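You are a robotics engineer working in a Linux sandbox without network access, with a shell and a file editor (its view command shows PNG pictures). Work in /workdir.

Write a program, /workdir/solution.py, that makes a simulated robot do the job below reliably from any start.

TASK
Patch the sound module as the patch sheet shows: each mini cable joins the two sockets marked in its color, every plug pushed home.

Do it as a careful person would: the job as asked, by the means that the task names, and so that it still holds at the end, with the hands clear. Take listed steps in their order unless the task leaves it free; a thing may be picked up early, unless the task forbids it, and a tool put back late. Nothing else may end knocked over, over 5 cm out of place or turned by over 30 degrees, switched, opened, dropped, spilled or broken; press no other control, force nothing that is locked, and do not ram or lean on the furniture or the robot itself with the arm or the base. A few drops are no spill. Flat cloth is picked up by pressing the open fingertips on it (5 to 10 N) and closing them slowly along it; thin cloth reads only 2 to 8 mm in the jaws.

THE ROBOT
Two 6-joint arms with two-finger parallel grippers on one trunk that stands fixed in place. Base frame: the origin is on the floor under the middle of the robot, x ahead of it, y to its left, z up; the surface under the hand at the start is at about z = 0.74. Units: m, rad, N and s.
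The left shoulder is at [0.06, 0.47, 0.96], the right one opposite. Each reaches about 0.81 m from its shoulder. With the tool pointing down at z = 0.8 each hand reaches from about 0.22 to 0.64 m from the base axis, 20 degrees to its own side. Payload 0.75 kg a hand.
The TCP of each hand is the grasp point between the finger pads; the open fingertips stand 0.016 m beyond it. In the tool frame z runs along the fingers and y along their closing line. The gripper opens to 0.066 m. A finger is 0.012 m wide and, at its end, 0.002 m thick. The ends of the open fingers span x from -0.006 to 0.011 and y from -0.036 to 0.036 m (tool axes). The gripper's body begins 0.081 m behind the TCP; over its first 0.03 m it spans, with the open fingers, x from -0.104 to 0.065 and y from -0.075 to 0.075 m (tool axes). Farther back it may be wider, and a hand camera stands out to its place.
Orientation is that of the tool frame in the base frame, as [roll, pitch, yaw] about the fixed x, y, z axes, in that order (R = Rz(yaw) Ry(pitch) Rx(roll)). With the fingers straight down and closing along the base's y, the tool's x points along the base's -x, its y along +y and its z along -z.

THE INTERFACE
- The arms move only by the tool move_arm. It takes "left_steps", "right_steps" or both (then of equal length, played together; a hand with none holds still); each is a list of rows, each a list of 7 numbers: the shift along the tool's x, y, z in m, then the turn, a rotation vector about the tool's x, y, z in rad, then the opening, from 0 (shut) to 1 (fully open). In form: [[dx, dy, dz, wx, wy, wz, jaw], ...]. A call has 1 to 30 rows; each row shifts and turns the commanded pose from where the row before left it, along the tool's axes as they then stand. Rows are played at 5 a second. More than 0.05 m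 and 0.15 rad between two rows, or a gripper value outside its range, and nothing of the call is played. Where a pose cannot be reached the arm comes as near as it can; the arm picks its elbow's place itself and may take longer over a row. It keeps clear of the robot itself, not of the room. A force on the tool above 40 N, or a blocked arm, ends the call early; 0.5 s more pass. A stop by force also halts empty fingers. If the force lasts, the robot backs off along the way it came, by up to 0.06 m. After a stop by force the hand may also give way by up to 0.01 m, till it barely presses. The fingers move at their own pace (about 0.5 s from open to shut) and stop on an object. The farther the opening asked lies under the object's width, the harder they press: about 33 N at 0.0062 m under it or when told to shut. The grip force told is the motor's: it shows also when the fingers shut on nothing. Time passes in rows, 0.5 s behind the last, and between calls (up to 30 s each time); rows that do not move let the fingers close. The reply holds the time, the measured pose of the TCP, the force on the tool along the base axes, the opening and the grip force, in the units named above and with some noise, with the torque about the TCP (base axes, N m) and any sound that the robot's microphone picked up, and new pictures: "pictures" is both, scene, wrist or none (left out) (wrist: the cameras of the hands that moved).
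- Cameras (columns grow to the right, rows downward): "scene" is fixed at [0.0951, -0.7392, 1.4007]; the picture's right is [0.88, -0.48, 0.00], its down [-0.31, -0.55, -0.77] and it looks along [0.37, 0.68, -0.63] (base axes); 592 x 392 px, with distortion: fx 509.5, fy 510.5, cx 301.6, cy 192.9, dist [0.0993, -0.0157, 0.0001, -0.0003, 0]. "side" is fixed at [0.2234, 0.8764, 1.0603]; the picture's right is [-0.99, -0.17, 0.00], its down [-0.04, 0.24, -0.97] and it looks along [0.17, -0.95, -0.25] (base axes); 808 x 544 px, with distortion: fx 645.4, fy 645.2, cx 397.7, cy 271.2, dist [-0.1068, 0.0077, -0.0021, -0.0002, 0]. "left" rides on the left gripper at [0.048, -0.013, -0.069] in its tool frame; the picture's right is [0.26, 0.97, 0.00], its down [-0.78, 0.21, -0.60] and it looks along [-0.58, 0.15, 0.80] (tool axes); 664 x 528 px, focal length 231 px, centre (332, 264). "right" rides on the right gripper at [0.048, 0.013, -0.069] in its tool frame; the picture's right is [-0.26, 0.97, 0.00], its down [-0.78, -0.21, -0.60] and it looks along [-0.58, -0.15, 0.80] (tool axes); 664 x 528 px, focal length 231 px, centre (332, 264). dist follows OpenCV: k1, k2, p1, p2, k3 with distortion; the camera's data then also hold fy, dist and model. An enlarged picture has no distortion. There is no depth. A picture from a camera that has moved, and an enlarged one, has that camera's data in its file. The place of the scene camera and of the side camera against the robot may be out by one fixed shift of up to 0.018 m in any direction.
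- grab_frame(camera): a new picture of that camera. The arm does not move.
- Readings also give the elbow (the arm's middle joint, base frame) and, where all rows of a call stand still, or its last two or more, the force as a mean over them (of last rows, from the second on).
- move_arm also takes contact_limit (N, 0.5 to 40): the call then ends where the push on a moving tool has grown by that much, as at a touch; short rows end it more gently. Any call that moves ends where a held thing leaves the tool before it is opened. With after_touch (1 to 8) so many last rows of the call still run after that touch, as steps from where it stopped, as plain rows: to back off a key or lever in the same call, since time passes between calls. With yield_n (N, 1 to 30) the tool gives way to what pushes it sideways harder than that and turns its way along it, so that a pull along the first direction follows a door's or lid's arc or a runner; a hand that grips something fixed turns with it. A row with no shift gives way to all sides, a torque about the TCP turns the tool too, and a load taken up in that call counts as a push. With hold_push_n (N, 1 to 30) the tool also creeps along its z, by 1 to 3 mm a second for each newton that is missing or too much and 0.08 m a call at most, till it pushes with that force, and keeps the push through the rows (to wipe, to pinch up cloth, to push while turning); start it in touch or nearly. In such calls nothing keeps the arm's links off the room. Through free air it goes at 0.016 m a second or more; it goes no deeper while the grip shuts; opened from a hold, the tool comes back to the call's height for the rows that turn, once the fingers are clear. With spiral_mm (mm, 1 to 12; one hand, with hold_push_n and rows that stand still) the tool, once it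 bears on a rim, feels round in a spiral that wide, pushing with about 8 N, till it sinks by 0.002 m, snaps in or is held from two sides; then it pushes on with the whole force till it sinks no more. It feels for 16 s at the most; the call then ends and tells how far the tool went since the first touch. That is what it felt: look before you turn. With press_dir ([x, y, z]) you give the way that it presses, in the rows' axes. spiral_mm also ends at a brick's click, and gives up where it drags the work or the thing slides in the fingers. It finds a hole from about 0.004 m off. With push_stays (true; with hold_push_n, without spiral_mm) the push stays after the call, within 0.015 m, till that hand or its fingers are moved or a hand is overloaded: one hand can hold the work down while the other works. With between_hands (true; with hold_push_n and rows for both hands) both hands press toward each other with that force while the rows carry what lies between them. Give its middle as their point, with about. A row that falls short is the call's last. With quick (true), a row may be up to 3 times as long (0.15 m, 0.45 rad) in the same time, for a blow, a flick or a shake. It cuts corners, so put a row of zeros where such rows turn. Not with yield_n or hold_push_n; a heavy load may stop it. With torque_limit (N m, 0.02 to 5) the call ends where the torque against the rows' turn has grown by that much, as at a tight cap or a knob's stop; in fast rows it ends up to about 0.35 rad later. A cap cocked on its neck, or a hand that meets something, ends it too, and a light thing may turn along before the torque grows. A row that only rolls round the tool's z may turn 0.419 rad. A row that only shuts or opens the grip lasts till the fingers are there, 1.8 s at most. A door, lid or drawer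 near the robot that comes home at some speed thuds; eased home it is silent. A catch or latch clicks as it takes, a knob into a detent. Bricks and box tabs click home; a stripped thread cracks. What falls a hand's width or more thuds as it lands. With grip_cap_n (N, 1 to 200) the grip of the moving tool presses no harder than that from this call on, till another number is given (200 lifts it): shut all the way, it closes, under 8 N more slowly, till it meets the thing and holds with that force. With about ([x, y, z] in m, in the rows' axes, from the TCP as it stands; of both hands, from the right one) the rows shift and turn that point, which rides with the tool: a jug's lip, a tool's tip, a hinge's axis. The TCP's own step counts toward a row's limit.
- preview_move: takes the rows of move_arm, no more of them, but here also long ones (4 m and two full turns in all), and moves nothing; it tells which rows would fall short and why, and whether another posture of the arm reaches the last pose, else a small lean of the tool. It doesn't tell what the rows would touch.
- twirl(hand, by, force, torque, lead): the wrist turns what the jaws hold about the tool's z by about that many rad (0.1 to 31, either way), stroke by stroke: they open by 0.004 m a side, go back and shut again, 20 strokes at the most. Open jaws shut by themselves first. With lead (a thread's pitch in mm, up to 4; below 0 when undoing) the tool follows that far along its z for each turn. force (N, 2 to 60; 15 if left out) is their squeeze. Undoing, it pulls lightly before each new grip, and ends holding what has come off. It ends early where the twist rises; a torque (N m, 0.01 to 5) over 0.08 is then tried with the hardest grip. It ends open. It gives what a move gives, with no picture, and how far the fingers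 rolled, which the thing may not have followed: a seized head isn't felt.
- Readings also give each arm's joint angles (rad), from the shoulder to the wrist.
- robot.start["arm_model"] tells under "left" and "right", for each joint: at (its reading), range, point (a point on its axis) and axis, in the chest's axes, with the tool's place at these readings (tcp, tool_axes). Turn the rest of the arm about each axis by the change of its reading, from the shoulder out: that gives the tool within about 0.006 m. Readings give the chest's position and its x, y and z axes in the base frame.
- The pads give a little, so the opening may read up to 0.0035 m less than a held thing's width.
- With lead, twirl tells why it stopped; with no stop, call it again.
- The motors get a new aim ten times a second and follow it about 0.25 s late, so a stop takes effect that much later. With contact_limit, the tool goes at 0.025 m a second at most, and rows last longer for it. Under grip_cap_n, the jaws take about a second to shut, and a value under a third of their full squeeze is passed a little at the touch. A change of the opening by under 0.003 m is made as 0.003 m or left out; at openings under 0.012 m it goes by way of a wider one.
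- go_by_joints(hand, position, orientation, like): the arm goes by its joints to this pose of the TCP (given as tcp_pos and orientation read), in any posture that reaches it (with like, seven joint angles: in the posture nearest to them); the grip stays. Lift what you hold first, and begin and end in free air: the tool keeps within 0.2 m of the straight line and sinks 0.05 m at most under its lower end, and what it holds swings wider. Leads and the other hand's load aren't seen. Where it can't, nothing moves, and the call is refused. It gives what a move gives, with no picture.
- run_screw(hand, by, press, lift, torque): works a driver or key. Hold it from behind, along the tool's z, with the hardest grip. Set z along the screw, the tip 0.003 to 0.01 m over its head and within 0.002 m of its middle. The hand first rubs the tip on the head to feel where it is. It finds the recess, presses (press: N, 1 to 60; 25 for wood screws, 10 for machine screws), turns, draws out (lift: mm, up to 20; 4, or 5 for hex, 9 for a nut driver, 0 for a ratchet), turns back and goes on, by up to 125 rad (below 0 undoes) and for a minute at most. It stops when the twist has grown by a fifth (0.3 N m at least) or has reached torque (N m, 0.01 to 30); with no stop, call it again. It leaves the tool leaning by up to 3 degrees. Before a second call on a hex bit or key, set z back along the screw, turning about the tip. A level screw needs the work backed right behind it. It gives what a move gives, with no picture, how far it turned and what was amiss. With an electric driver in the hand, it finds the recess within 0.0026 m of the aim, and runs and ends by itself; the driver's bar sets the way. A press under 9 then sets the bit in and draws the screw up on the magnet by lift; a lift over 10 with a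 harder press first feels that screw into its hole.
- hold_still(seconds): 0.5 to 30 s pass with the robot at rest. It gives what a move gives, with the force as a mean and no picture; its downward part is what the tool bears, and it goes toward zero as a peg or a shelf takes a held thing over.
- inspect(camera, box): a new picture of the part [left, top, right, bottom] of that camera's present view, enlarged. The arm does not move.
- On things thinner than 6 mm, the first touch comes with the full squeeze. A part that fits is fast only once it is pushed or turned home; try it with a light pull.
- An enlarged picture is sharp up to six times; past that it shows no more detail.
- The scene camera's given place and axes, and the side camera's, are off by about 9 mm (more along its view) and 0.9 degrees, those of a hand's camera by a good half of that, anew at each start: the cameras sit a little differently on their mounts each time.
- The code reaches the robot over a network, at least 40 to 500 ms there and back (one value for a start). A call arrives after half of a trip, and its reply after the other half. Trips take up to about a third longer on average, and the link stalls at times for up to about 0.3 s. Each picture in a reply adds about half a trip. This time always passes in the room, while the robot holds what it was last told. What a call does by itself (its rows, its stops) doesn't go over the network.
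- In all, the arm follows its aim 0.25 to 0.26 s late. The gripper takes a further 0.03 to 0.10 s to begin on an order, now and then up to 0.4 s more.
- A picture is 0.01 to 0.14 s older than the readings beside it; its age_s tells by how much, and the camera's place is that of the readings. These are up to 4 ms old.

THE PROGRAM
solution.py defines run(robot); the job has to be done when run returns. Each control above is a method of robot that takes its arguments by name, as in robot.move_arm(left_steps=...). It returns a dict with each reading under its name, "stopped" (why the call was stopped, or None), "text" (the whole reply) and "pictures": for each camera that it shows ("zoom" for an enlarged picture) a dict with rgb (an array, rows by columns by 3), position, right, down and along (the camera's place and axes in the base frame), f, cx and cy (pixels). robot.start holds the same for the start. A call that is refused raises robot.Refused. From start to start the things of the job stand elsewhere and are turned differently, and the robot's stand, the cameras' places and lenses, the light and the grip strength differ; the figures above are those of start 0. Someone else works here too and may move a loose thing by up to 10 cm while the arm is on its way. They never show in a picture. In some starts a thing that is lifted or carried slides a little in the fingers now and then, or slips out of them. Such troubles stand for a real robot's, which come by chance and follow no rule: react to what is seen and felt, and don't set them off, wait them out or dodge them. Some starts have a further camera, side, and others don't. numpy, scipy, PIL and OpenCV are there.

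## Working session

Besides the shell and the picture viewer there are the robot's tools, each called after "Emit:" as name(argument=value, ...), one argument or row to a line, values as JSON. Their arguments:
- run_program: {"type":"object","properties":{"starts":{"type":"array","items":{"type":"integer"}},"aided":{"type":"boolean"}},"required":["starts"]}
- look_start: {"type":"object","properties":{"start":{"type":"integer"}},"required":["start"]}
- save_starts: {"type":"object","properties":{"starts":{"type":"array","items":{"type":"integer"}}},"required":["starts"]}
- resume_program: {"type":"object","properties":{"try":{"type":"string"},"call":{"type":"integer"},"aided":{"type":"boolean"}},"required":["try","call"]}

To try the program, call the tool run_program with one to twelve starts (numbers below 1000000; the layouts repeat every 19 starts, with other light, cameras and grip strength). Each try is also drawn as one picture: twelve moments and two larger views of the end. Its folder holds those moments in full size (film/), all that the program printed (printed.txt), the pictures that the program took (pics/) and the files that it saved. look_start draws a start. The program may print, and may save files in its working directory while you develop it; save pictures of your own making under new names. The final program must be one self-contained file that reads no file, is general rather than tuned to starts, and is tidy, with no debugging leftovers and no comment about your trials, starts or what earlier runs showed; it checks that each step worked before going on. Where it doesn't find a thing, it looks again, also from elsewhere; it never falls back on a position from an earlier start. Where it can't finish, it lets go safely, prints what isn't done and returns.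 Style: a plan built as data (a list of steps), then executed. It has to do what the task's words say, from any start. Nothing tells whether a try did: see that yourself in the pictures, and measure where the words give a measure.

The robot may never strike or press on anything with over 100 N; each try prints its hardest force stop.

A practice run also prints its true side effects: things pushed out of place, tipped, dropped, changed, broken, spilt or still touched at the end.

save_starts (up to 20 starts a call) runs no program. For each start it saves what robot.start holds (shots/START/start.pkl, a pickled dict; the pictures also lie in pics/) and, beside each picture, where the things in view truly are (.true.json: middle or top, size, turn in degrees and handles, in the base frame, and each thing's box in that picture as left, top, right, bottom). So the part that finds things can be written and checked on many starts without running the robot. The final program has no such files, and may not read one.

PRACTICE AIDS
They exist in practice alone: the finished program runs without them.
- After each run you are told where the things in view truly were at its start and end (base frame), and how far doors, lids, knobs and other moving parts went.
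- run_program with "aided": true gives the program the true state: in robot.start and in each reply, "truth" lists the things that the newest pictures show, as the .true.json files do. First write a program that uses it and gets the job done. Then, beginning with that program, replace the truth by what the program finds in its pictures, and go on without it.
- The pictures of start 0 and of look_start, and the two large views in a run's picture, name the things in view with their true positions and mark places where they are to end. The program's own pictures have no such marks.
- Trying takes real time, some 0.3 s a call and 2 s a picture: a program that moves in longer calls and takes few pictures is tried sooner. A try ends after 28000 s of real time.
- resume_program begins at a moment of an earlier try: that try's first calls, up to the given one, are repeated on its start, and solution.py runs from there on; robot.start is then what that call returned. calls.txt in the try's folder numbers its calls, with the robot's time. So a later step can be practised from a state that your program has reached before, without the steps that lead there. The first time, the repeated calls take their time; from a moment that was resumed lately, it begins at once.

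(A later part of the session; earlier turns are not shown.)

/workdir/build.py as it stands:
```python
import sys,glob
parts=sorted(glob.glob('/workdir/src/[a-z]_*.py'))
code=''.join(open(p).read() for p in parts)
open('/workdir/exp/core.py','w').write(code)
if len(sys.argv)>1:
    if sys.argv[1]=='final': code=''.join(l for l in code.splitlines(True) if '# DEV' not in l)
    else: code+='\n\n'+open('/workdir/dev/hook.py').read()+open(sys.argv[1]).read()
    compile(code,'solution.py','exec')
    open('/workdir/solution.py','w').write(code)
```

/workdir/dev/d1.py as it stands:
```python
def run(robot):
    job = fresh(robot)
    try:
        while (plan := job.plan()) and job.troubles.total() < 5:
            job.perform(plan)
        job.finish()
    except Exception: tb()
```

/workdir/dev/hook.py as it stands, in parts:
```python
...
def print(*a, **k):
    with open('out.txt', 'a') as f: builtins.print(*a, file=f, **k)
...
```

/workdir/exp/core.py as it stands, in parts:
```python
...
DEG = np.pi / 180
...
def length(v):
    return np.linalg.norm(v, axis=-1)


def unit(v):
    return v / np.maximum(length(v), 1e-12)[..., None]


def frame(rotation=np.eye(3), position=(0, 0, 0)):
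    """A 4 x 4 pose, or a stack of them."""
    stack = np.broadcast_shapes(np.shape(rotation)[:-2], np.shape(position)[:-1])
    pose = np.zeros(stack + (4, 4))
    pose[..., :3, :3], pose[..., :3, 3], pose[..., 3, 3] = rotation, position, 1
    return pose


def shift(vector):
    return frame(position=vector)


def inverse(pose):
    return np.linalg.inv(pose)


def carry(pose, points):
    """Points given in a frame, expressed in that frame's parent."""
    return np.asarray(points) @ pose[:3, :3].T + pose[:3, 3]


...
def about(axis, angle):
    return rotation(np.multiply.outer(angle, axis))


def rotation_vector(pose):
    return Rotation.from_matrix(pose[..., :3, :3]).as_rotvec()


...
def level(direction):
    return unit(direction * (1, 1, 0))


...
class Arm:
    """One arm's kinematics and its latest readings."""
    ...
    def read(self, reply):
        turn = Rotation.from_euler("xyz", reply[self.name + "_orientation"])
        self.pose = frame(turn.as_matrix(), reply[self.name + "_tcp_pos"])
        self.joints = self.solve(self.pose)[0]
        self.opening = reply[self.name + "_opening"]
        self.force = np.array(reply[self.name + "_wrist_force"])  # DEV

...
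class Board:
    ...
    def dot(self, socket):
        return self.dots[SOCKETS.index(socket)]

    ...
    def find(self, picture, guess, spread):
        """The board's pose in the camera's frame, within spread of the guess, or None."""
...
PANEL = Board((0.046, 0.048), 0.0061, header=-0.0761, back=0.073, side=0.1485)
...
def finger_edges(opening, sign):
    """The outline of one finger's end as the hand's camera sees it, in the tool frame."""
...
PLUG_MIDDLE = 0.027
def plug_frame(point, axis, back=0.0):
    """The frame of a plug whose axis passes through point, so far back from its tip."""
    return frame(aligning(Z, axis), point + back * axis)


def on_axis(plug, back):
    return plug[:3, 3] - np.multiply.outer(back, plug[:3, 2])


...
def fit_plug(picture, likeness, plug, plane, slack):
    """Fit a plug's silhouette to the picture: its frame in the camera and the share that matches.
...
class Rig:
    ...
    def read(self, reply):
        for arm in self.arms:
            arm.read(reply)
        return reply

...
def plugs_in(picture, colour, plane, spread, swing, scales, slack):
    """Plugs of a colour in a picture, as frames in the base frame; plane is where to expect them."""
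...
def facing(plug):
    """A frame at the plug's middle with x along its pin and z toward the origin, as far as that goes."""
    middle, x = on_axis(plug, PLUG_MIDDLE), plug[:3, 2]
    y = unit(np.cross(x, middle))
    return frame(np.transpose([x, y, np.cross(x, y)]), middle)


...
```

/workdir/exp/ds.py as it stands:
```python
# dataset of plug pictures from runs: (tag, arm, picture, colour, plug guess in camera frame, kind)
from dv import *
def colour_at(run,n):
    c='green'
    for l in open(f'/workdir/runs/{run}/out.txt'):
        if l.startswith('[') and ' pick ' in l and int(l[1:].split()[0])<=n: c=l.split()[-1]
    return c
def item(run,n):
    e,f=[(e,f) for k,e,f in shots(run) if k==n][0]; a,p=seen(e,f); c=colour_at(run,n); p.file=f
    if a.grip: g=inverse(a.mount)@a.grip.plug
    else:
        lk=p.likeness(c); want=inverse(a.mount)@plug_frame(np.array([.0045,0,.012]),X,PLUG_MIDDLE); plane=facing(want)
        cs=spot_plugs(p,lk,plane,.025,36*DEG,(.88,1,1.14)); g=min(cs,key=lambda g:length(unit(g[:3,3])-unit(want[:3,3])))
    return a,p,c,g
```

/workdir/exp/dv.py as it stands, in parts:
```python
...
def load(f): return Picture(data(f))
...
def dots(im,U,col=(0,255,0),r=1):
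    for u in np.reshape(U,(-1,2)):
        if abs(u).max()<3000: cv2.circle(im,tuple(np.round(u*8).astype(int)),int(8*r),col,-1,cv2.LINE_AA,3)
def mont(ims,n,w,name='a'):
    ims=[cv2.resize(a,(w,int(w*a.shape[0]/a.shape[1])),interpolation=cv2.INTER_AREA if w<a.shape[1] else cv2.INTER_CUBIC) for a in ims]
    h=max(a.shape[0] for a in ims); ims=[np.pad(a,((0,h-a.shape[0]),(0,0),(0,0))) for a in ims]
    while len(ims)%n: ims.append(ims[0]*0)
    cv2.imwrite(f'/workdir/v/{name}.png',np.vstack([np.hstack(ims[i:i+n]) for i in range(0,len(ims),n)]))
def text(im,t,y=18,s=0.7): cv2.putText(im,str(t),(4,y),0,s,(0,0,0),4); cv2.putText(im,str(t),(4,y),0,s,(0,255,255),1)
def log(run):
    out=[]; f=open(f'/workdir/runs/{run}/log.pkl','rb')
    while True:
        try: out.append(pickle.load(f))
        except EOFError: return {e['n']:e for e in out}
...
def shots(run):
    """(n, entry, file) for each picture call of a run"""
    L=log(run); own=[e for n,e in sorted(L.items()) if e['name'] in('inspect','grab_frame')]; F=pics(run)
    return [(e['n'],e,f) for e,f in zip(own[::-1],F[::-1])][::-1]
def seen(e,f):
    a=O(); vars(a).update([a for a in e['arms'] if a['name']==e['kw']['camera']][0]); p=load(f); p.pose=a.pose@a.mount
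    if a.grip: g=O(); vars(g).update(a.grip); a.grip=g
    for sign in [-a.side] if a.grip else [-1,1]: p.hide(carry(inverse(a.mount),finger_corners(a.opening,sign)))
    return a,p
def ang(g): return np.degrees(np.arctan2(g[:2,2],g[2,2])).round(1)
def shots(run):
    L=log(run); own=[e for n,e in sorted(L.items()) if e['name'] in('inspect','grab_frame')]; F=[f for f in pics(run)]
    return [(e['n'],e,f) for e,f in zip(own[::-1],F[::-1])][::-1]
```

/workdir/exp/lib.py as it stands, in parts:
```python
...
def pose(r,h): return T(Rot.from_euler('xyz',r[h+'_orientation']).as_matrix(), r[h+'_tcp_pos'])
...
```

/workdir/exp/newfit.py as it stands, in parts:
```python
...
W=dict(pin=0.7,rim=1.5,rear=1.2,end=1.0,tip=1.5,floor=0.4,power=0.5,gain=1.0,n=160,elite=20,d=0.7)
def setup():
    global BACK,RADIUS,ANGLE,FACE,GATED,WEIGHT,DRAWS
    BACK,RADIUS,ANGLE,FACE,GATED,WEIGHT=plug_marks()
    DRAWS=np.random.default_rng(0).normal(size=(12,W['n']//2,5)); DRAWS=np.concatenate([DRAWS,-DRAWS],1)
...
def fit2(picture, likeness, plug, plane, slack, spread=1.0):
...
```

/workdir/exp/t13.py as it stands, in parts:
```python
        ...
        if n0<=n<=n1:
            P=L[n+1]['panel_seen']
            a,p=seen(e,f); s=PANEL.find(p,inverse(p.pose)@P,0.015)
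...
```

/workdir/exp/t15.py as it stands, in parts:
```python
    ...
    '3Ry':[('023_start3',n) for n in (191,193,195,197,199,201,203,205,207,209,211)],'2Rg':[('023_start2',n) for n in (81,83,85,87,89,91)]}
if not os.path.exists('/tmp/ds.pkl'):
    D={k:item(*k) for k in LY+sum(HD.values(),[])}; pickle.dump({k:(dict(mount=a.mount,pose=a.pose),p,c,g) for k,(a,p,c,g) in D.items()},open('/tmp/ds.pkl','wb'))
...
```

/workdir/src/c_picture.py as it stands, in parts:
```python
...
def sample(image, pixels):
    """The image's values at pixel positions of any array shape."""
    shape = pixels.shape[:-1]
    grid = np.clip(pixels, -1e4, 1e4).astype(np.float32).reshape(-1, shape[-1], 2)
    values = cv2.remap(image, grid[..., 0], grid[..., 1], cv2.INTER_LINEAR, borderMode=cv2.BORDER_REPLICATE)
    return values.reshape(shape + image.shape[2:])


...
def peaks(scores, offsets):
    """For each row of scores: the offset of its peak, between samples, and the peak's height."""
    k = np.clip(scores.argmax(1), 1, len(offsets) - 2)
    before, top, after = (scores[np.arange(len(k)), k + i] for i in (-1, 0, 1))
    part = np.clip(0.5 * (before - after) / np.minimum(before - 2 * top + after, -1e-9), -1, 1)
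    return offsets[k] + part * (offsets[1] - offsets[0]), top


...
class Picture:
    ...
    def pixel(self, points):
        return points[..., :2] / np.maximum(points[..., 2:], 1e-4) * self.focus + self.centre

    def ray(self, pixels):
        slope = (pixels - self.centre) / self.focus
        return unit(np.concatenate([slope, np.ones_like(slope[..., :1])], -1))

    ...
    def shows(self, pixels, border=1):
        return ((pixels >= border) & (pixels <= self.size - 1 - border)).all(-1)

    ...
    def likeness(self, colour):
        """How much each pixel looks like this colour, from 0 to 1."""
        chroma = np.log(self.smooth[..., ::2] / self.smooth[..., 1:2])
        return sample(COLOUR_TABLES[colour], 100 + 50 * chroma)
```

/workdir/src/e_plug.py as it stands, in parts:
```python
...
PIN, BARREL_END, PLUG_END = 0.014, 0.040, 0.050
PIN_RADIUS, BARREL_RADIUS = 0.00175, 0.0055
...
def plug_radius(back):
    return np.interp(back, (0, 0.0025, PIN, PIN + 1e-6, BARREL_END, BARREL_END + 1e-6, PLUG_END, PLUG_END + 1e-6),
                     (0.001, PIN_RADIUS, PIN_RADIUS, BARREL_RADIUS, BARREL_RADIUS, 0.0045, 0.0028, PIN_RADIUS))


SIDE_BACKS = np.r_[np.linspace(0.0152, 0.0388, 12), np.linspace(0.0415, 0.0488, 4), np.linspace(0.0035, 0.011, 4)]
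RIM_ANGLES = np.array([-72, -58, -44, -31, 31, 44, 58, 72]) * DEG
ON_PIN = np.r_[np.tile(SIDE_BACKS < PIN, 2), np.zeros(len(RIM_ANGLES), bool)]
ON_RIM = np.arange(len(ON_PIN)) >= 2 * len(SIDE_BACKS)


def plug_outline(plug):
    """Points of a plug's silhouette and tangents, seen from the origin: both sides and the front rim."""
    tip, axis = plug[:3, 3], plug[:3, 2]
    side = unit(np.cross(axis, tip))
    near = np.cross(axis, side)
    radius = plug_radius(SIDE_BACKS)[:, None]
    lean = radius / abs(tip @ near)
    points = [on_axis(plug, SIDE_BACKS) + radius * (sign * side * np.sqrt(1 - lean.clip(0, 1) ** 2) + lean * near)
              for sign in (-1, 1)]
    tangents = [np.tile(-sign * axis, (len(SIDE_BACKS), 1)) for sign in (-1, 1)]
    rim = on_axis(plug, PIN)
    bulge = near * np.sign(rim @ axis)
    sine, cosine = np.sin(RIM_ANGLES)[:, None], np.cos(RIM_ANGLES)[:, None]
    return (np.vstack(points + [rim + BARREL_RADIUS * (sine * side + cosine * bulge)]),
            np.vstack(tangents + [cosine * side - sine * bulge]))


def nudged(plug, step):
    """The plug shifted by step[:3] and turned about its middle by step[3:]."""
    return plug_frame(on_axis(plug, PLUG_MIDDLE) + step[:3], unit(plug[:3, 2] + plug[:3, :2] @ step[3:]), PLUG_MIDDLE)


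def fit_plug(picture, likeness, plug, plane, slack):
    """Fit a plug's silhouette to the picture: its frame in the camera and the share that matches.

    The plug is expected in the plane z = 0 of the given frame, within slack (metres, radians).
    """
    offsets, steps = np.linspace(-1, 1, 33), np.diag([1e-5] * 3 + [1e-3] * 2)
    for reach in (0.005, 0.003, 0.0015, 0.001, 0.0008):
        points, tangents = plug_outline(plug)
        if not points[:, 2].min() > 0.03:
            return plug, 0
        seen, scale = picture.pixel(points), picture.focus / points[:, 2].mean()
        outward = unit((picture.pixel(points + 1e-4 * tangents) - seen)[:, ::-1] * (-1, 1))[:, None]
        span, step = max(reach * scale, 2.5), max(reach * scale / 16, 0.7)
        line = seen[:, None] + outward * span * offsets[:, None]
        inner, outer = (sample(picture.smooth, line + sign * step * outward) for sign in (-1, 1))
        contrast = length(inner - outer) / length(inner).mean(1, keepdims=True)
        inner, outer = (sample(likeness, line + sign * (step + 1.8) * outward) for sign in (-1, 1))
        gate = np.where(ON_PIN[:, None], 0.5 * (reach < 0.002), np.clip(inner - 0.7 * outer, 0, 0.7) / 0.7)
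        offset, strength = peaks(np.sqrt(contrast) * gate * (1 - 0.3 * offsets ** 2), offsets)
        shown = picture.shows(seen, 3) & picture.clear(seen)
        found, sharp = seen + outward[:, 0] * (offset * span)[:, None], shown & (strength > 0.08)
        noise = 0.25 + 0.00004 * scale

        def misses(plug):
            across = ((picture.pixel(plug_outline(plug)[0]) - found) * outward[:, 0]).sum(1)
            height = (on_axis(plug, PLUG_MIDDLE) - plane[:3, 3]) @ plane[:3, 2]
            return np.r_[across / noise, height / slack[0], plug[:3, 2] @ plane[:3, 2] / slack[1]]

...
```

View /workdir/v/b.png

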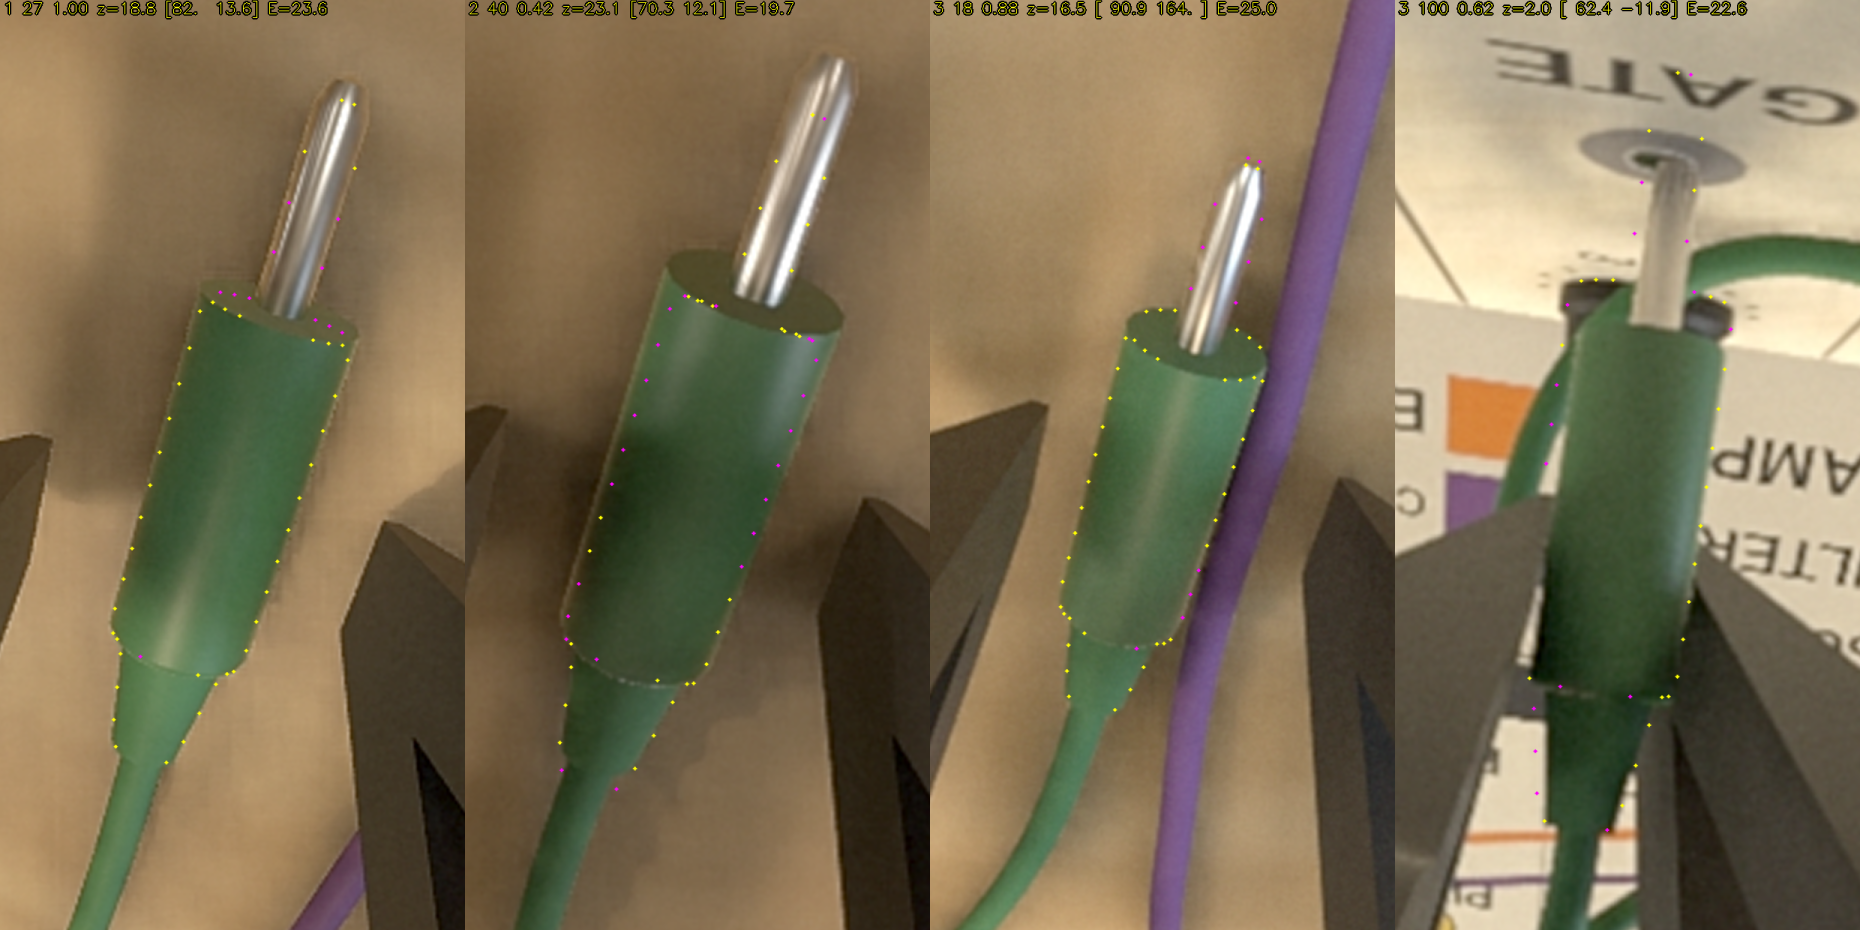

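View /workdir/v/a.png

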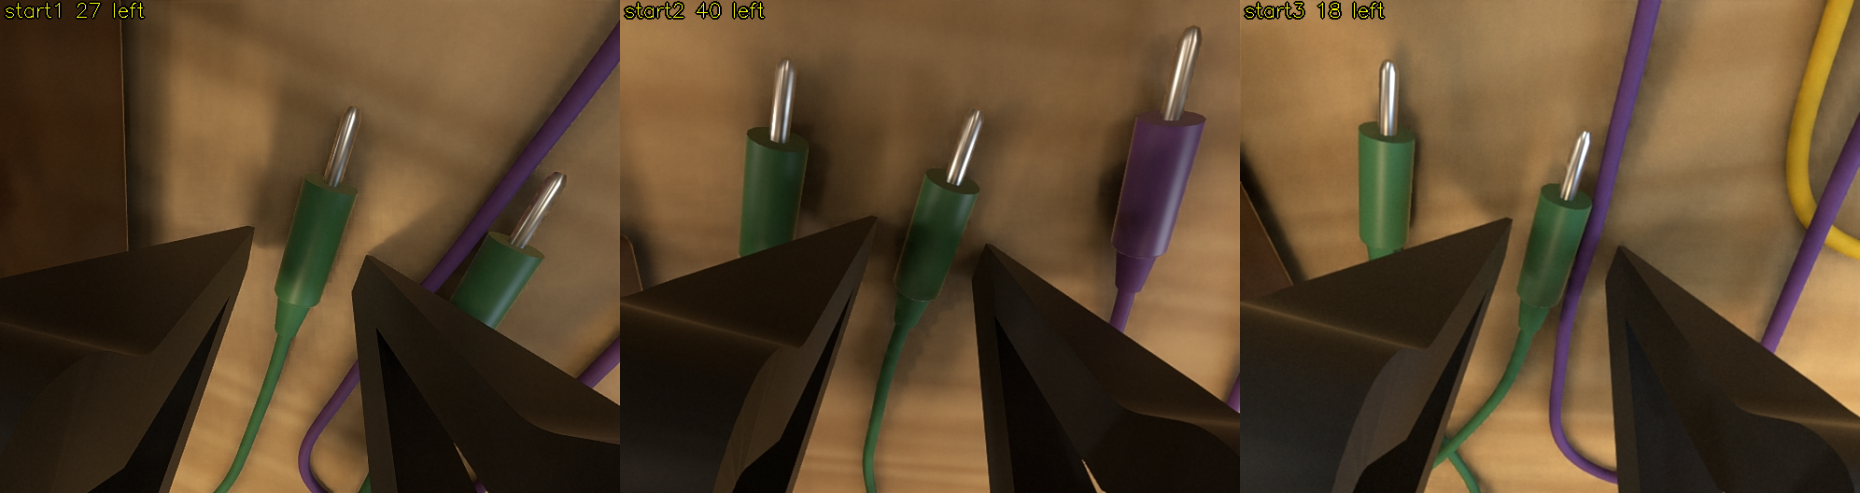

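```bash
cd /workdir/exp && cat > t17.py <<'EOF'
from ds import *
ims=[]
for run,n in [('023_start1',27),('023_start2',40),('023_start3',18),('023_start3',145),('023_start3',187),('023_start3',193)]:
    a,p,c,g=item(run,n); im=cv2.imread(p.file); tool=inverse(a.mount)
    E=np.vstack([finger_edges(a.opening,s) for s in (-1,1)])
    u=p.pixel(carry(tool,np.array([.0045,0,.008]))); k=3*5/(p.focus/95); M=np.array([[k,0,310-k*u[0]],[0,k,310-k*u[1]]],float)
    big=cv2.warpAffine((255*(im/255.)**.6).astype(np.uint8),M,(620,620),flags=cv2.INTER_CUBIC); T=lambda U:U*k+M[:,2]
    dots(big,T(p.pixel(carry(tool,E[:,:3]))),(0,255,255),2)
    st=pickle.load(open(f'/workdir/runs/{run}/start.pkl','rb')); m0=Arm(a.name,st).mount
    text(big,f'{run[-1]} {n} open {a.opening*1e3:.1f} dm={((a.mount-m0)[:3,3]*1e3).round(1)}'); ims.append(big)
    print(run,n,a.name,np.degrees(rotation_vector(a.mount@inverse(m0))).round(2))
mont(ims,3,620)
EOF
python3 t17.py
```

```text
023_start1 27 left [ 0.83 -0.19  0.09]
023_start2 40 left [ 0.73  0.03 -0.2 ]
023_start3 18 left [ 0.57  0.28 -0.48]
023_start3 145 left [ 0.57  0.28 -0.48]
023_start3 187 left [ 0.57  0.28 -0.48]
023_start3 193 right [-0.71 -0.03  0.22]
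```

View /workdir/v/a.png

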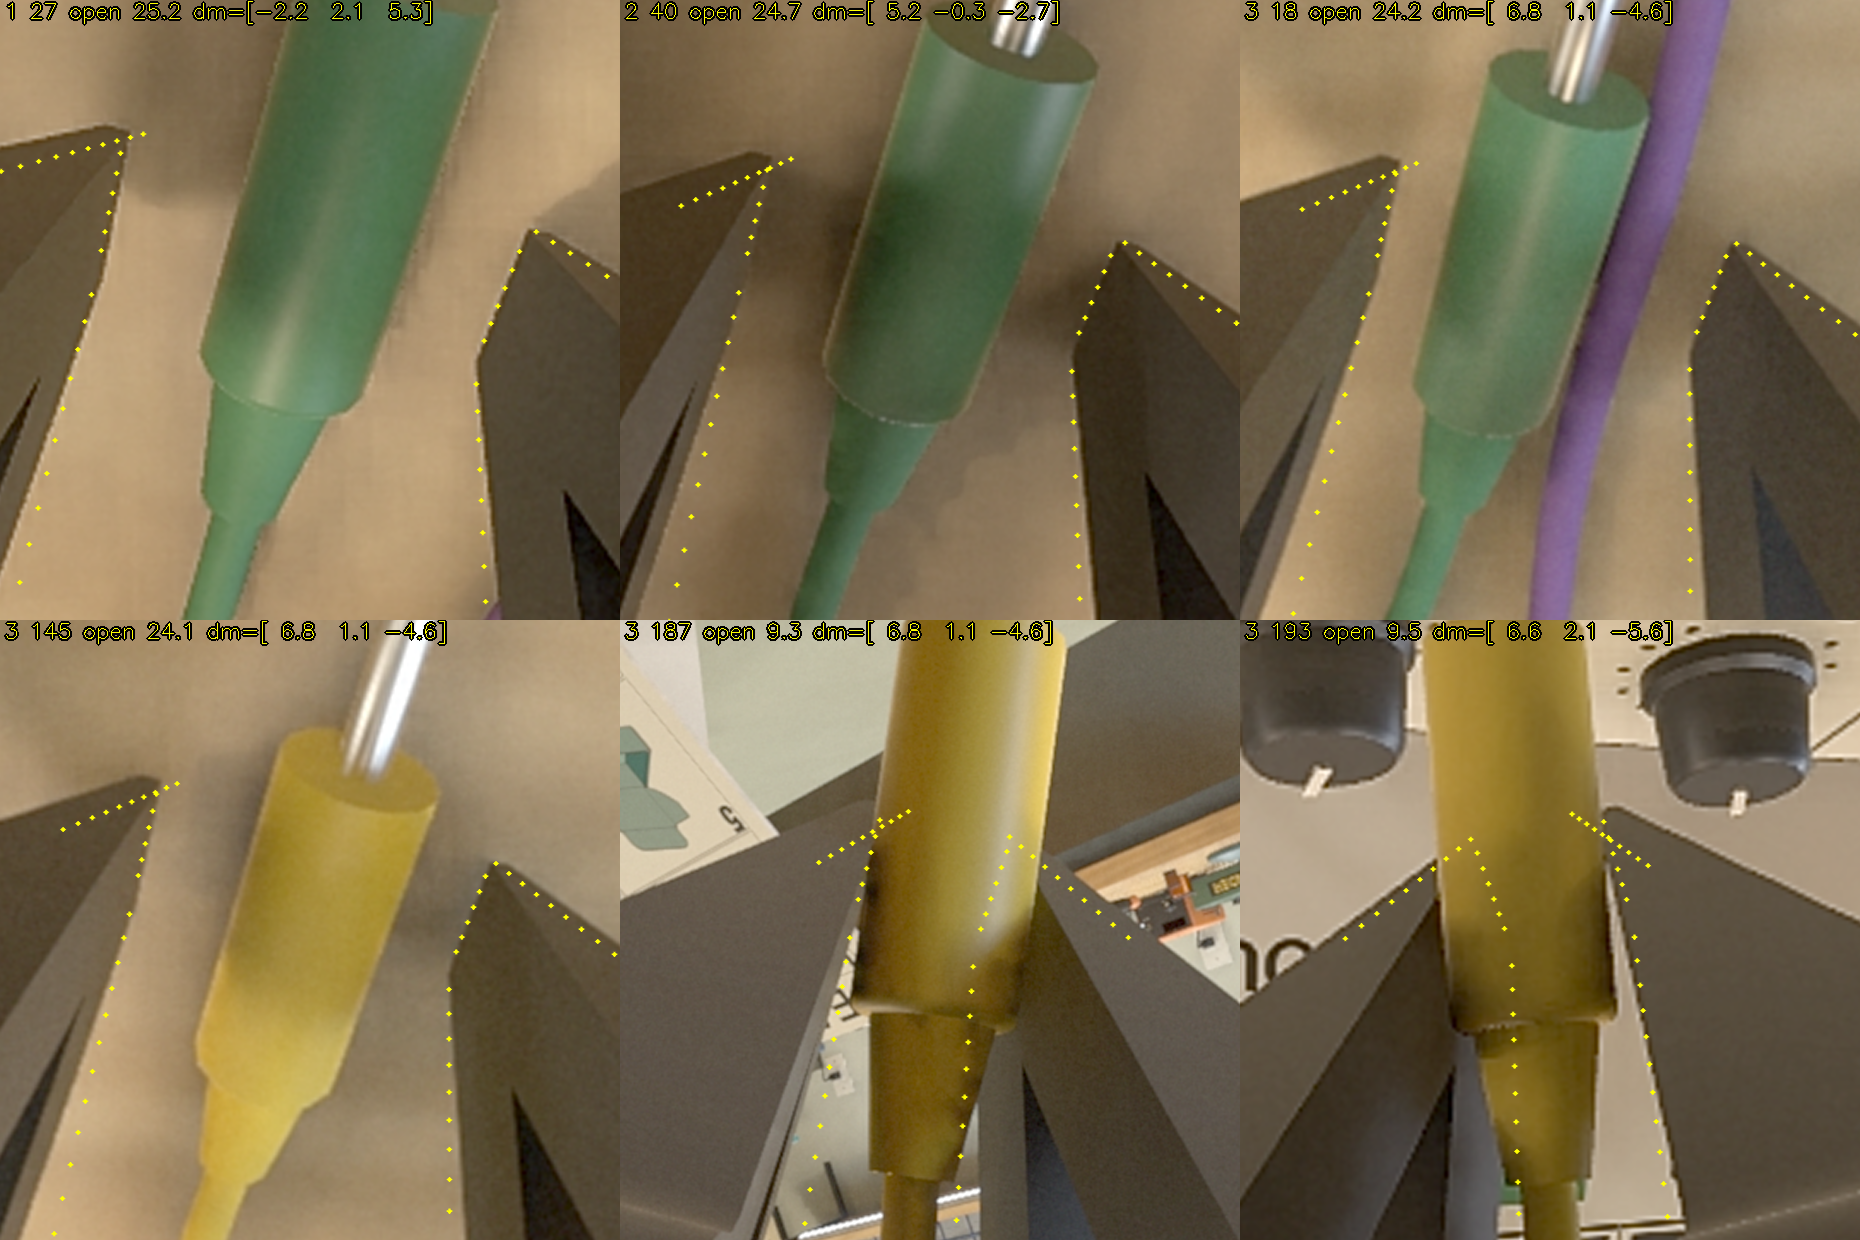

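```bash
cd /workdir/exp && cat > t18.py <<'EOF'
from ds import *
import newfit; from newfit import *
for kv in sys.argv[1:]:
    if '=' in kv: k,v=kv.split('='); newfit.W[k]=eval(v)
newfit.setup()
D=pickle.load(open('/tmp/ds.pkl','rb'))
IN=[('023_start3',n,(1,2)) for n in (74,86,88,90)]+[('023_start3',n,(1,1)) for n in (133,135)]+[('023_start3',211,(1,3))]+[('023_start2',n,(1,2)) for n in (87,89,91)]
ON=[('023_start3',n,(1,1)) for n in (100,102,106,114,129)]+[('023_start3',n,(1,3)) for n in (197,199,207,209)]
for run,n,s in IN+ON:
    if (run,n) not in D: continue
    a,p,c,g=D[run,n]; P=log(run)[n+1]['panel_seen']; seen_=PANEL.find(p,inverse(p.pose)@P,.015); H=inverse(seen_@shift(PANEL.dot(s)))
    tool=inverse(a['mount']); lk=p.likeness(c); between=tool@frame(about(X,np.pi/2))
    q1,s1=fit_plug(p,lk,g,between,(.002,.2)); q2,s2=fit2(p,lk,q1,between,(.002,.2),.4)
    out=[]
    for q in (q1,q2):
        h=H@q; x=h[:3,3]-h[:3,2]*h[2,3]/h[2,2]; ray=unit(h[:3,3]-H[:3,3]); fwd=level(ray)
        out.append(f'cross fwd {x@fwd*1e3:5.1f} side {np.cross(fwd,x)[2]*1e3:5.1f} z {h[2,3]*1e3:5.1f} th {ang(a["mount"]@q)[0]:5.1f}')
    print(run[-1],n,'in' if (run,n,s) in IN else 'on',' | '.join(out),'graze',np.degrees(-ray[2]).round())
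EOF
python3 t18.py
```

```text
3 74 in cross fwd   1.8 side  -0.0 z  -3.1 th  46.5 | cross fwd  -2.4 side   0.1 z  -1.9 th  51.5 graze 29.0
3 86 in cross fwd   1.7 side   0.0 z  -4.0 th  41.6 | cross fwd  -3.0 side   0.1 z  -2.9 th  48.8 graze 30.0
3 88 in cross fwd   1.2 side   0.1 z  -4.9 th  39.4 | cross fwd  -0.0 side   0.3 z  -3.5 th  36.1 graze 29.0
3 90 in cross fwd   3.1 side   0.2 z -14.3 th  28.9 | cross fwd  -0.4 side   0.2 z -12.1 th  30.4 graze 28.0
3 133 in cross fwd  -0.2 side  -0.2 z  -6.8 th  58.8 | cross fwd  -3.8 side  -0.3 z  -6.2 th  61.0 graze 20.0
3 135 in cross fwd   0.6 side  -0.2 z -14.4 th  59.1 | cross fwd   0.2 side  -0.3 z -13.9 th  53.9 graze 19.0
3 211 in cross fwd  -0.6 side   0.0 z  -1.9 th  33.7 | cross fwd  -0.5 side  -0.0 z  -2.2 th  34.6 graze 23.0
2 87 in cross fwd   2.4 side   0.1 z  -5.1 th  48.6 | cross fwd  -0.8 side   0.0 z  -4.2 th  52.3 graze 30.0
2 89 in cross fwd   1.4 side   0.0 z  -7.7 th  43.1 | cross fwd  -2.4 side  -0.1 z  -6.7 th  49.8 graze 30.0
2 91 in cross fwd   2.0 side  -0.1 z  -7.4 th  39.1 | cross fwd  -2.5 side  -0.1 z  -6.7 th  49.4 graze 30.0
3 100 on cross fwd   1.1 side   1.3 z  -1.1 th  55.5 | cross fwd  -2.3 side   1.2 z  -0.9 th  58.6 graze 17.0
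3 102 on cross fwd  -6.3 side   0.0 z  -1.3 th  63.8 | cross fwd  -0.6 side   0.3 z  -2.0 th  55.1 graze 22.0
3 106 on cross fwd  -1.2 side  -0.3 z  -1.0 th  59.3 | cross fwd  -3.5 side  -0.2 z  -0.7 th  58.1 graze 19.0
3 114 on cross fwd  -2.4 side  -0.2 z  -1.4 th  59.0 | cross fwd  -8.7 side  -0.4 z  -1.5 th  61.9 graze 20.0
3 129 on cross fwd   0.3 side  -0.7 z   0.2 th  58.7 | cross fwd  -1.2 side  -0.8 z   0.3 th  59.8 graze 21.0
3 197 on cross fwd  -1.9 side   0.7 z  -0.1 th  48.4 | cross fwd  -6.1 side   0.6 z   0.6 th  54.6 graze 28.0
3 199 on cross fwd  -3.3 side  -1.5 z   0.4 th  50.1 | cross fwd  -2.7 side  -1.4 z   0.5 th  48.3 graze 27.0
3 207 on cross fwd   3.2 side   1.7 z   0.2 th  47.9 | cross fwd   1.3 side   1.6 z   0.7 th  49.4 graze 25.0
3 209 on cross fwd   2.7 side   0.5 z   0.3 th  38.5 | cross fwd   2.2 side   0.5 z   0.5 th  38.8 graze 24.0
```

```bash
cd /workdir && python3 -c "
import json,glob
d=json.load(open(sorted(glob.glob('shots/0/pics/*scene.true.json'))[0]))
for t in (d if isinstance(d,list) else d.get('things',d)): print(json.dumps(t)[:230])
" | head -40; cd exp; cat > t19.py <<'EOF'
from ds import *
import re
for run in ['023_start0','023_start2','023_start3']:
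    L=log(run); starts=[int(l[1:].split()[0]) for l in open(f'/workdir/runs/{run}/out.txt') if l.startswith('[') and 'take_hanging' in l]
    for n0 in starts:
        c=[(n,e,f) for n,e,f in shots(run) if n0<n<n0+8]
        if not c: continue
        n,e,f=c[0]; a,p=seen(e,f)
        if a.grip: continue
        h=[x for x in e['arms'] if x['grip']][0]; g=h['pose']@h['grip']['plug']; col=h['grip']['colour']
        plug=plug_frame(np.array([.31,.02*h['side'],1.0]),-Z,PLUG_MIDDLE)
        s=plugs_in(p,col,p.pose@facing(inverse(p.pose)@plug),.07,36*DEG,(0.64, 0.8, 1, 1.25, 1.55),(.07,.2))
        if s: print(run,n,col,a.name,'mid',on_axis(s[0],.027).round(3),'axis',s[0][:3,2].round(2),'holder end',on_axis(g,.05).round(3),'leaving',-g[:3,2].round(2))
EOF
python3 t19.py
```

```text
{"name": "yellow mini cable", "centre": [0.493, 0.395, 0.742], "corners": [[0.549, 0.423, 0.742], [0.417, 0.396, 0.745], [0.426, 0.359, 0.745], [0.555, 0.39, 0.742]], "top_z": 0.745, "box": [196, 92, 247, 114]}
{"name": "yellow mini plug", "centre": [0.394, 0.391, 0.745], "size": [0.011, 0.011, 0.05], "yaw": -76.0, "tilt": 90, "foot_top_z": [0.74, 0.751], "box": [178, 107, 196, 115]}
{"name": "yellow mini plug", "centre": [0.403, 0.354, 0.745], "size": [0.011, 0.011, 0.05], "yaw": -76.0, "tilt": 90, "foot_top_z": [0.74, 0.751], "box": [187, 112, 205, 121]}
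{"name": "green mini cable", "centre": [0.554, 0.212, 0.742], "corners": [[0.556, 0.276, 0.742], [0.514, 0.159, 0.742], [0.563, 0.164, 0.742], [0.576, 0.272, 0.742]], "top_z": 0.745, "box": [264, 115, 291, 140]}
{"name": "green mini plug", "centre": [0.501, 0.23, 0.745], "size": [0.011, 0.011, 0.05], "yaw": -100.0, "tilt": 90, "foot_top_z": [0.74, 0.751], "box": [243, 127, 264, 133]}
{"name": "green mini plug", "centre": [0.494, 0.192, 0.745], "size": [0.011, 0.011, 0.05], "yaw": -100.0, "tilt": 90, "foot_top_z": [0.74, 0.751]}
{"name": "red mini cable", "centre": [0.402, -0.258, 0.747], "corners": [[0.446, -0.222, 0.752], [0.327, -0.263, 0.745], [0.339, -0.299, 0.745], [0.458, -0.26, 0.746]], "top_z": 0.755, "box": [284, 258, 352, 317]}
{"name": "red mini plug", "centre": [0.305, -0.271, 0.745], "size": [0.011, 0.011, 0.05], "yaw": -70.0, "tilt": 90, "foot_top_z": [0.74, 0.751], "box": [261, 302, 285, 324]}
{"name": "red mini plug", "centre": [0.318, -0.306, 0.745], "size": [0.011, 0.011, 0.05], "yaw": -70.0, "tilt": 90, "foot_top_z": [0.74, 0.751], "box": [279, 315, 302, 338]}
{"name": "purple mini cable", "centre": [0.44, 0.289, 0.742], "corners": [[0.488, 0.328, 0.742], [0.365, 0.273, 0.745], [0.382, 0.239, 0.745], [0.502, 0.298, 0.742]], "top_z": 0.745, "box": [193, 114, 235, 142]}
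{"name": "purple mini plug", "centre": [0.345, 0.263, 0.745], "size": [0.011, 0.011, 0.05], "yaw": -64.0, "tilt": 90, "foot_top_z": [0.74, 0.751], "box": [177, 135, 194, 147]}
{"name": "purple mini plug", "centre": [0.361, 0.229, 0.745], "size": [0.011, 0.011, 0.05], "yaw": -64.0, "tilt": 90, "foot_top_z": [0.74, 0.751], "box": [189, 141, 206, 152]}
{"name": "blue mini cable", "centre": [0.491, -0.252, 0.742], "corners": [[0.428, -0.208, 0.745], [0.415, -0.244, 0.745], [0.539, -0.288, 0.742], [0.553, -0.259, 0.742]], "top_z": 0.745, "box": [321, 251, 402, 277]}
{"name": "blue mini plug", "centre": [0.406, -0.2, 0.745], "size": [0.011, 0.011, 0.05], "yaw": -110.0, "tilt": 90, "foot_top_z": [0.74, 0.751], "box": [293, 257, 321, 265]}
{"name": "blue mini plug", "centre": [0.393, -0.236, 0.745], "size": [0.011, 0.011, 0.05], "yaw": -110.0, "tilt": 90, "foot_top_z": [0.74, 0.751], "box": [296, 273, 325, 281]}
{"name": "orange mini cable", "centre": [0.488, -0.416, 0.742], "corners": [[0.435, -0.361, 0.745], [0.415, -0.393, 0.745], [0.527, -0.464, 0.742], [0.546, -0.436, 0.742]], "top_z": 0.745, "box": [375, 321, 472, 355]}
023_start0 26 green right mid [ 0.294 -0.025  1.024] axis [-0.01  0.14 -0.99] holder end [0.258 0.012 1.299] leaving [0.98 0.18 0.03]
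023_start0 40 green left mid [0.273 0.039 1.019] axis [-0.4   0.13 -0.91] holder end [0.296 0.026 1.294] leaving [ 0.31 -0.95 -0.02]
023_start0 62 green left mid [0.323 0.028 1.01 ] axis [-0.15  0.25 -0.96] holder end [0.297 0.024 1.291] leaving [ 0.3  -0.95  0.02]
023_start0 86 green left mid [0.329 0.034 1.008] axis [-0.25  0.3  -0.92] holder end [0.297 0.025 1.291] leaving [ 0.3  -0.95  0.02]
023_start0 110 green left mid [0.322 0.034 1.013] axis [-0.25  0.3  -0.92] holder end [0.292 0.026 1.295] leaving [ 0.34 -0.94 -0.01]
023_start0 132 green left mid [0.326 0.032 1.012] axis [-0.15  0.26 -0.95] holder end [0.295 0.024 1.293] leaving [ 0.34 -0.94 -0.01]
023_start2 65 green left mid [0.321 0.03  1.036] axis [-0.13  0.05 -0.99] holder end [0.297 0.021 1.295] leaving [ 0.31 -0.94  0.12]
023_start3 27 green right mid [0.333 0.014 1.007] axis [-0.16  0.09 -0.98] holder end [0.328 0.051 1.299] leaving [-0.65 -0.76 -0.02]
023_start3 151 yellow right mid [ 0.271 -0.047  0.996] axis [-0.18 -0.17 -0.97] holder end [0.264 0.007 1.29 ] leaving [0.98 0.18 0.02]
023_start3 175 yellow left mid [ 0.334 -0.009  1.028] axis [ 0.21  0.11 -0.97] holder end [0.288 0.017 1.297] leaving [ 0.51 -0.86  0.06]
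023_start3 222 yellow right mid [0.344 0.03  1.018] axis [-0.27  0.44 -0.86] holder end [ 0.351 -0.001  1.295] leaving [-0.93  0.37  0.09]
023_start3 227 yellow right mid [0.345 0.032 1.017] axis [-0.36  0.4  -0.84] holder end [0.35  0.003 1.293] leaving [-0.91  0.39  0.1 ]
023_start3 234 yellow right mid [0.345 0.031 1.017] axis [-0.3   0.44 -0.85] holder end [0.351 0.003 1.291] leaving [-0.92  0.37  0.1 ]
```

```bash
cd /workdir && cp -r src src_023 && python3 - <<'EOF'
import re
p='src/e_plug.py'; s=open(p).read()
a=s.index('SIDE_BACKS ='); b=s.index('def nudged')
s=s[:a]+'''SIDE_BACKS = np.r_[np.linspace(0.0152, 0.0388, 12), np.linspace(0.0415, 0.0488, 4), np.linspace(0.0035, 0.011, 4)]
RIM_ANGLES = np.array([-60, -50, -40, -30, 30, 40, 50, 60]) * DEG
ON_PIN = np.r_[np.tile(SIDE_BACKS < PIN, 2), np.zeros(len(RIM_ANGLES), bool)]
ON_RIM = np.arange(len(ON_PIN)) >= 2 * len(SIDE_BACKS)


def plug_outline(plug, inner=False):
    """Points of a plug's silhouette, seen from the origin, and their outward directions.

    They lie on both sides and on the front rim; inner asks for the rim's near arc, which
    lies inside the silhouette when the front face shows.
    """
    tip, axis = plug[:3, 3], plug[:3, 2]
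    side = unit(np.cross(axis, tip))
    near = np.cross(axis, side)
    radius = plug_radius(SIDE_BACKS)[:, None]
    lean = radius / abs(tip @ near)
    points = [on_axis(plug, SIDE_BACKS) + radius * (sign * side * np.sqrt(1 - lean.clip(0, 1) ** 2) + lean * near)
              for sign in (-1, 1)]
    rim = on_axis(plug, PIN)
    bulge = near if inner or rim @ axis > 0 else -near
    points.append(rim + BARREL_RADIUS * (np.outer(np.sin(RIM_ANGLES), side) + np.outer(np.cos(RIM_ANGLES), bulge)))
    return np.vstack(points), np.repeat([-side, side, axis], [len(part) for part in points], 0)


'''+s[b:]
a=s.index('        points, tangents = plug_outline(plug)'); b=s.index('        shown = picture.shows(seen, 3)')
s=s[:a]+'''        points, ways = plug_outline(plug)
        if not points[:, 2].min() > 0.03:
            return plug, 0
        seen, scale = picture.pixel(points), picture.focus / points[:, 2].mean()
        outward = unit(picture.pixel(points + 1e-4 * ways) - seen)[:, None]
        span, step = max(reach * scale, 2.5), max(reach * scale / 16, 0.7)
        lines = np.array([picture.pixel(plug_outline(plug, True)[0]), seen])[:, :, None] + outward * span * offsets[:, None]
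        inner, outer = (sample(picture.smooth, lines + sign * step * outward) for sign in (-1, 1))
        contrast = np.sqrt(length(inner - outer) / length(inner).mean(2, keepdims=True)).mean(0)
        inner, outer = (sample(likeness, line + sign * (step + 1.8) * outward) for line, sign in zip(lines, (-1, 1)))
        gate = np.where(ON_PIN[:, None], 0.5 * (reach < 0.002), np.clip(inner - 0.7 * outer, 0, 0.7) / 0.7)
        offset, strength = peaks(contrast * gate * (1 - 0.3 * offsets ** 2), offsets)
'''+s[b:]
open(p,'w').write(s)
EOF
python3 build.py dev/d1.py >/dev/null; cd exp; python3 t15.py old | grep -v '^new'; python3 t18.py | cut -c1-62
```

```text
old z     17.9  18.0  17.7  18.6  18.5  18.5  18.2  18.2  18.3  14.5  15.8  15.2  15.6  15.8  15.8  12.3  41.9  15.5  11.6
old tilt  -8.6  -8.0  -9.8  -8.9  -7.8  -8.9  -8.4  -8.5  -8.9  -5.2  -0.2   2.4   4.0   2.3   3.4   1.4   2.2  -0.7   6.6
old shr   0.90  0.97  0.95  1.00  1.00  0.97  1.00  1.00  1.00  0.82  0.72  0.75  0.88  0.90  0.90  0.95  0.88  0.70  0.90
old 3Rg theta  48.4  38.1  45.2  46.4  42.8  39.0  40.4  40.4  38.6  35.1
old 3Rg tipd  108.0 112.7 109.9 109.2 110.9 112.9 111.9 111.7 112.6 112.9  minshare 0.92
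old 3Lg theta  59.6  63.0  57.5  61.7  60.3  62.8  58.1  57.1  59.8  61.5  59.1  59.4  52.9  59.4  58.0  56.5
old 3Lg tipd   97.9  98.2  99.9  95.0  98.5  96.4  99.7  99.9  98.5  97.4  99.1  99.1 101.3  98.5  99.2  98.5  minshare 0.74
old 3Ry theta  44.1  50.0  49.3  48.0  51.0  47.7  51.4  51.0  48.9  39.6  34.7
old 3Ry tipd  109.0 106.0 106.8 106.9 104.3 107.3 104.0 104.7 106.4 110.0 111.4  minshare 0.92
old 2Rg theta  51.0  49.5  51.8  49.4  41.9  37.8
old 2Rg tipd   89.7  90.2  89.2  91.2  93.9  95.2  minshare 0.85
0.02907811826275241
3 74 in cross fwd   1.8 side  -0.0 z  -3.1 th  46.5 | cross fw
3 86 in cross fwd   2.0 side   0.0 z  -4.1 th  41.1 | cross fw
3 88 in cross fwd   2.0 side   0.1 z  -4.8 th  37.2 | cross fw
3 90 in cross fwd   2.3 side   0.2 z -14.7 th  35.4 | cross fw
3 133 in cross fwd  -0.3 side  -0.2 z  -6.7 th  58.5 | cross f
3 135 in cross fwd   1.0 side  -0.3 z -14.3 th  56.3 | cross f
3 211 in cross fwd  -0.9 side   0.0 z  -2.0 th  34.3 | cross f
2 87 in cross fwd   2.2 side   0.1 z  -5.1 th  49.3 | cross fw
2 89 in cross fwd   1.7 side   0.0 z  -7.5 th  41.3 | cross fw
2 91 in cross fwd   2.5 side  -0.1 z  -7.4 th  37.8 | cross fw
3 100 on cross fwd   0.2 side   1.4 z  -1.2 th  57.8 | cross f
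3 102 on cross fwd  -4.7 side  -0.0 z  -1.5 th  60.7 | cross f
3 106 on cross fwd  -3.1 side  -0.2 z  -1.0 th  61.9 | cross f
3 114 on cross fwd  -3.8 side  -0.2 z  -1.3 th  61.2 | cross f
3 129 on cross fwd   0.1 side  -0.7 z   0.0 th  60.3 | cross f
3 197 on cross fwd  -1.7 side   0.7 z  -0.1 th  48.1 | cross f
3 199 on cross fwd  -3.3 side  -1.6 z   0.4 th  50.3 | cross f
3 207 on cross fwd   2.7 side   1.7 z   0.2 th  49.1 | cross f
3 209 on cross fwd   2.1 side   0.4 z   0.4 th  39.4 | cross f
```

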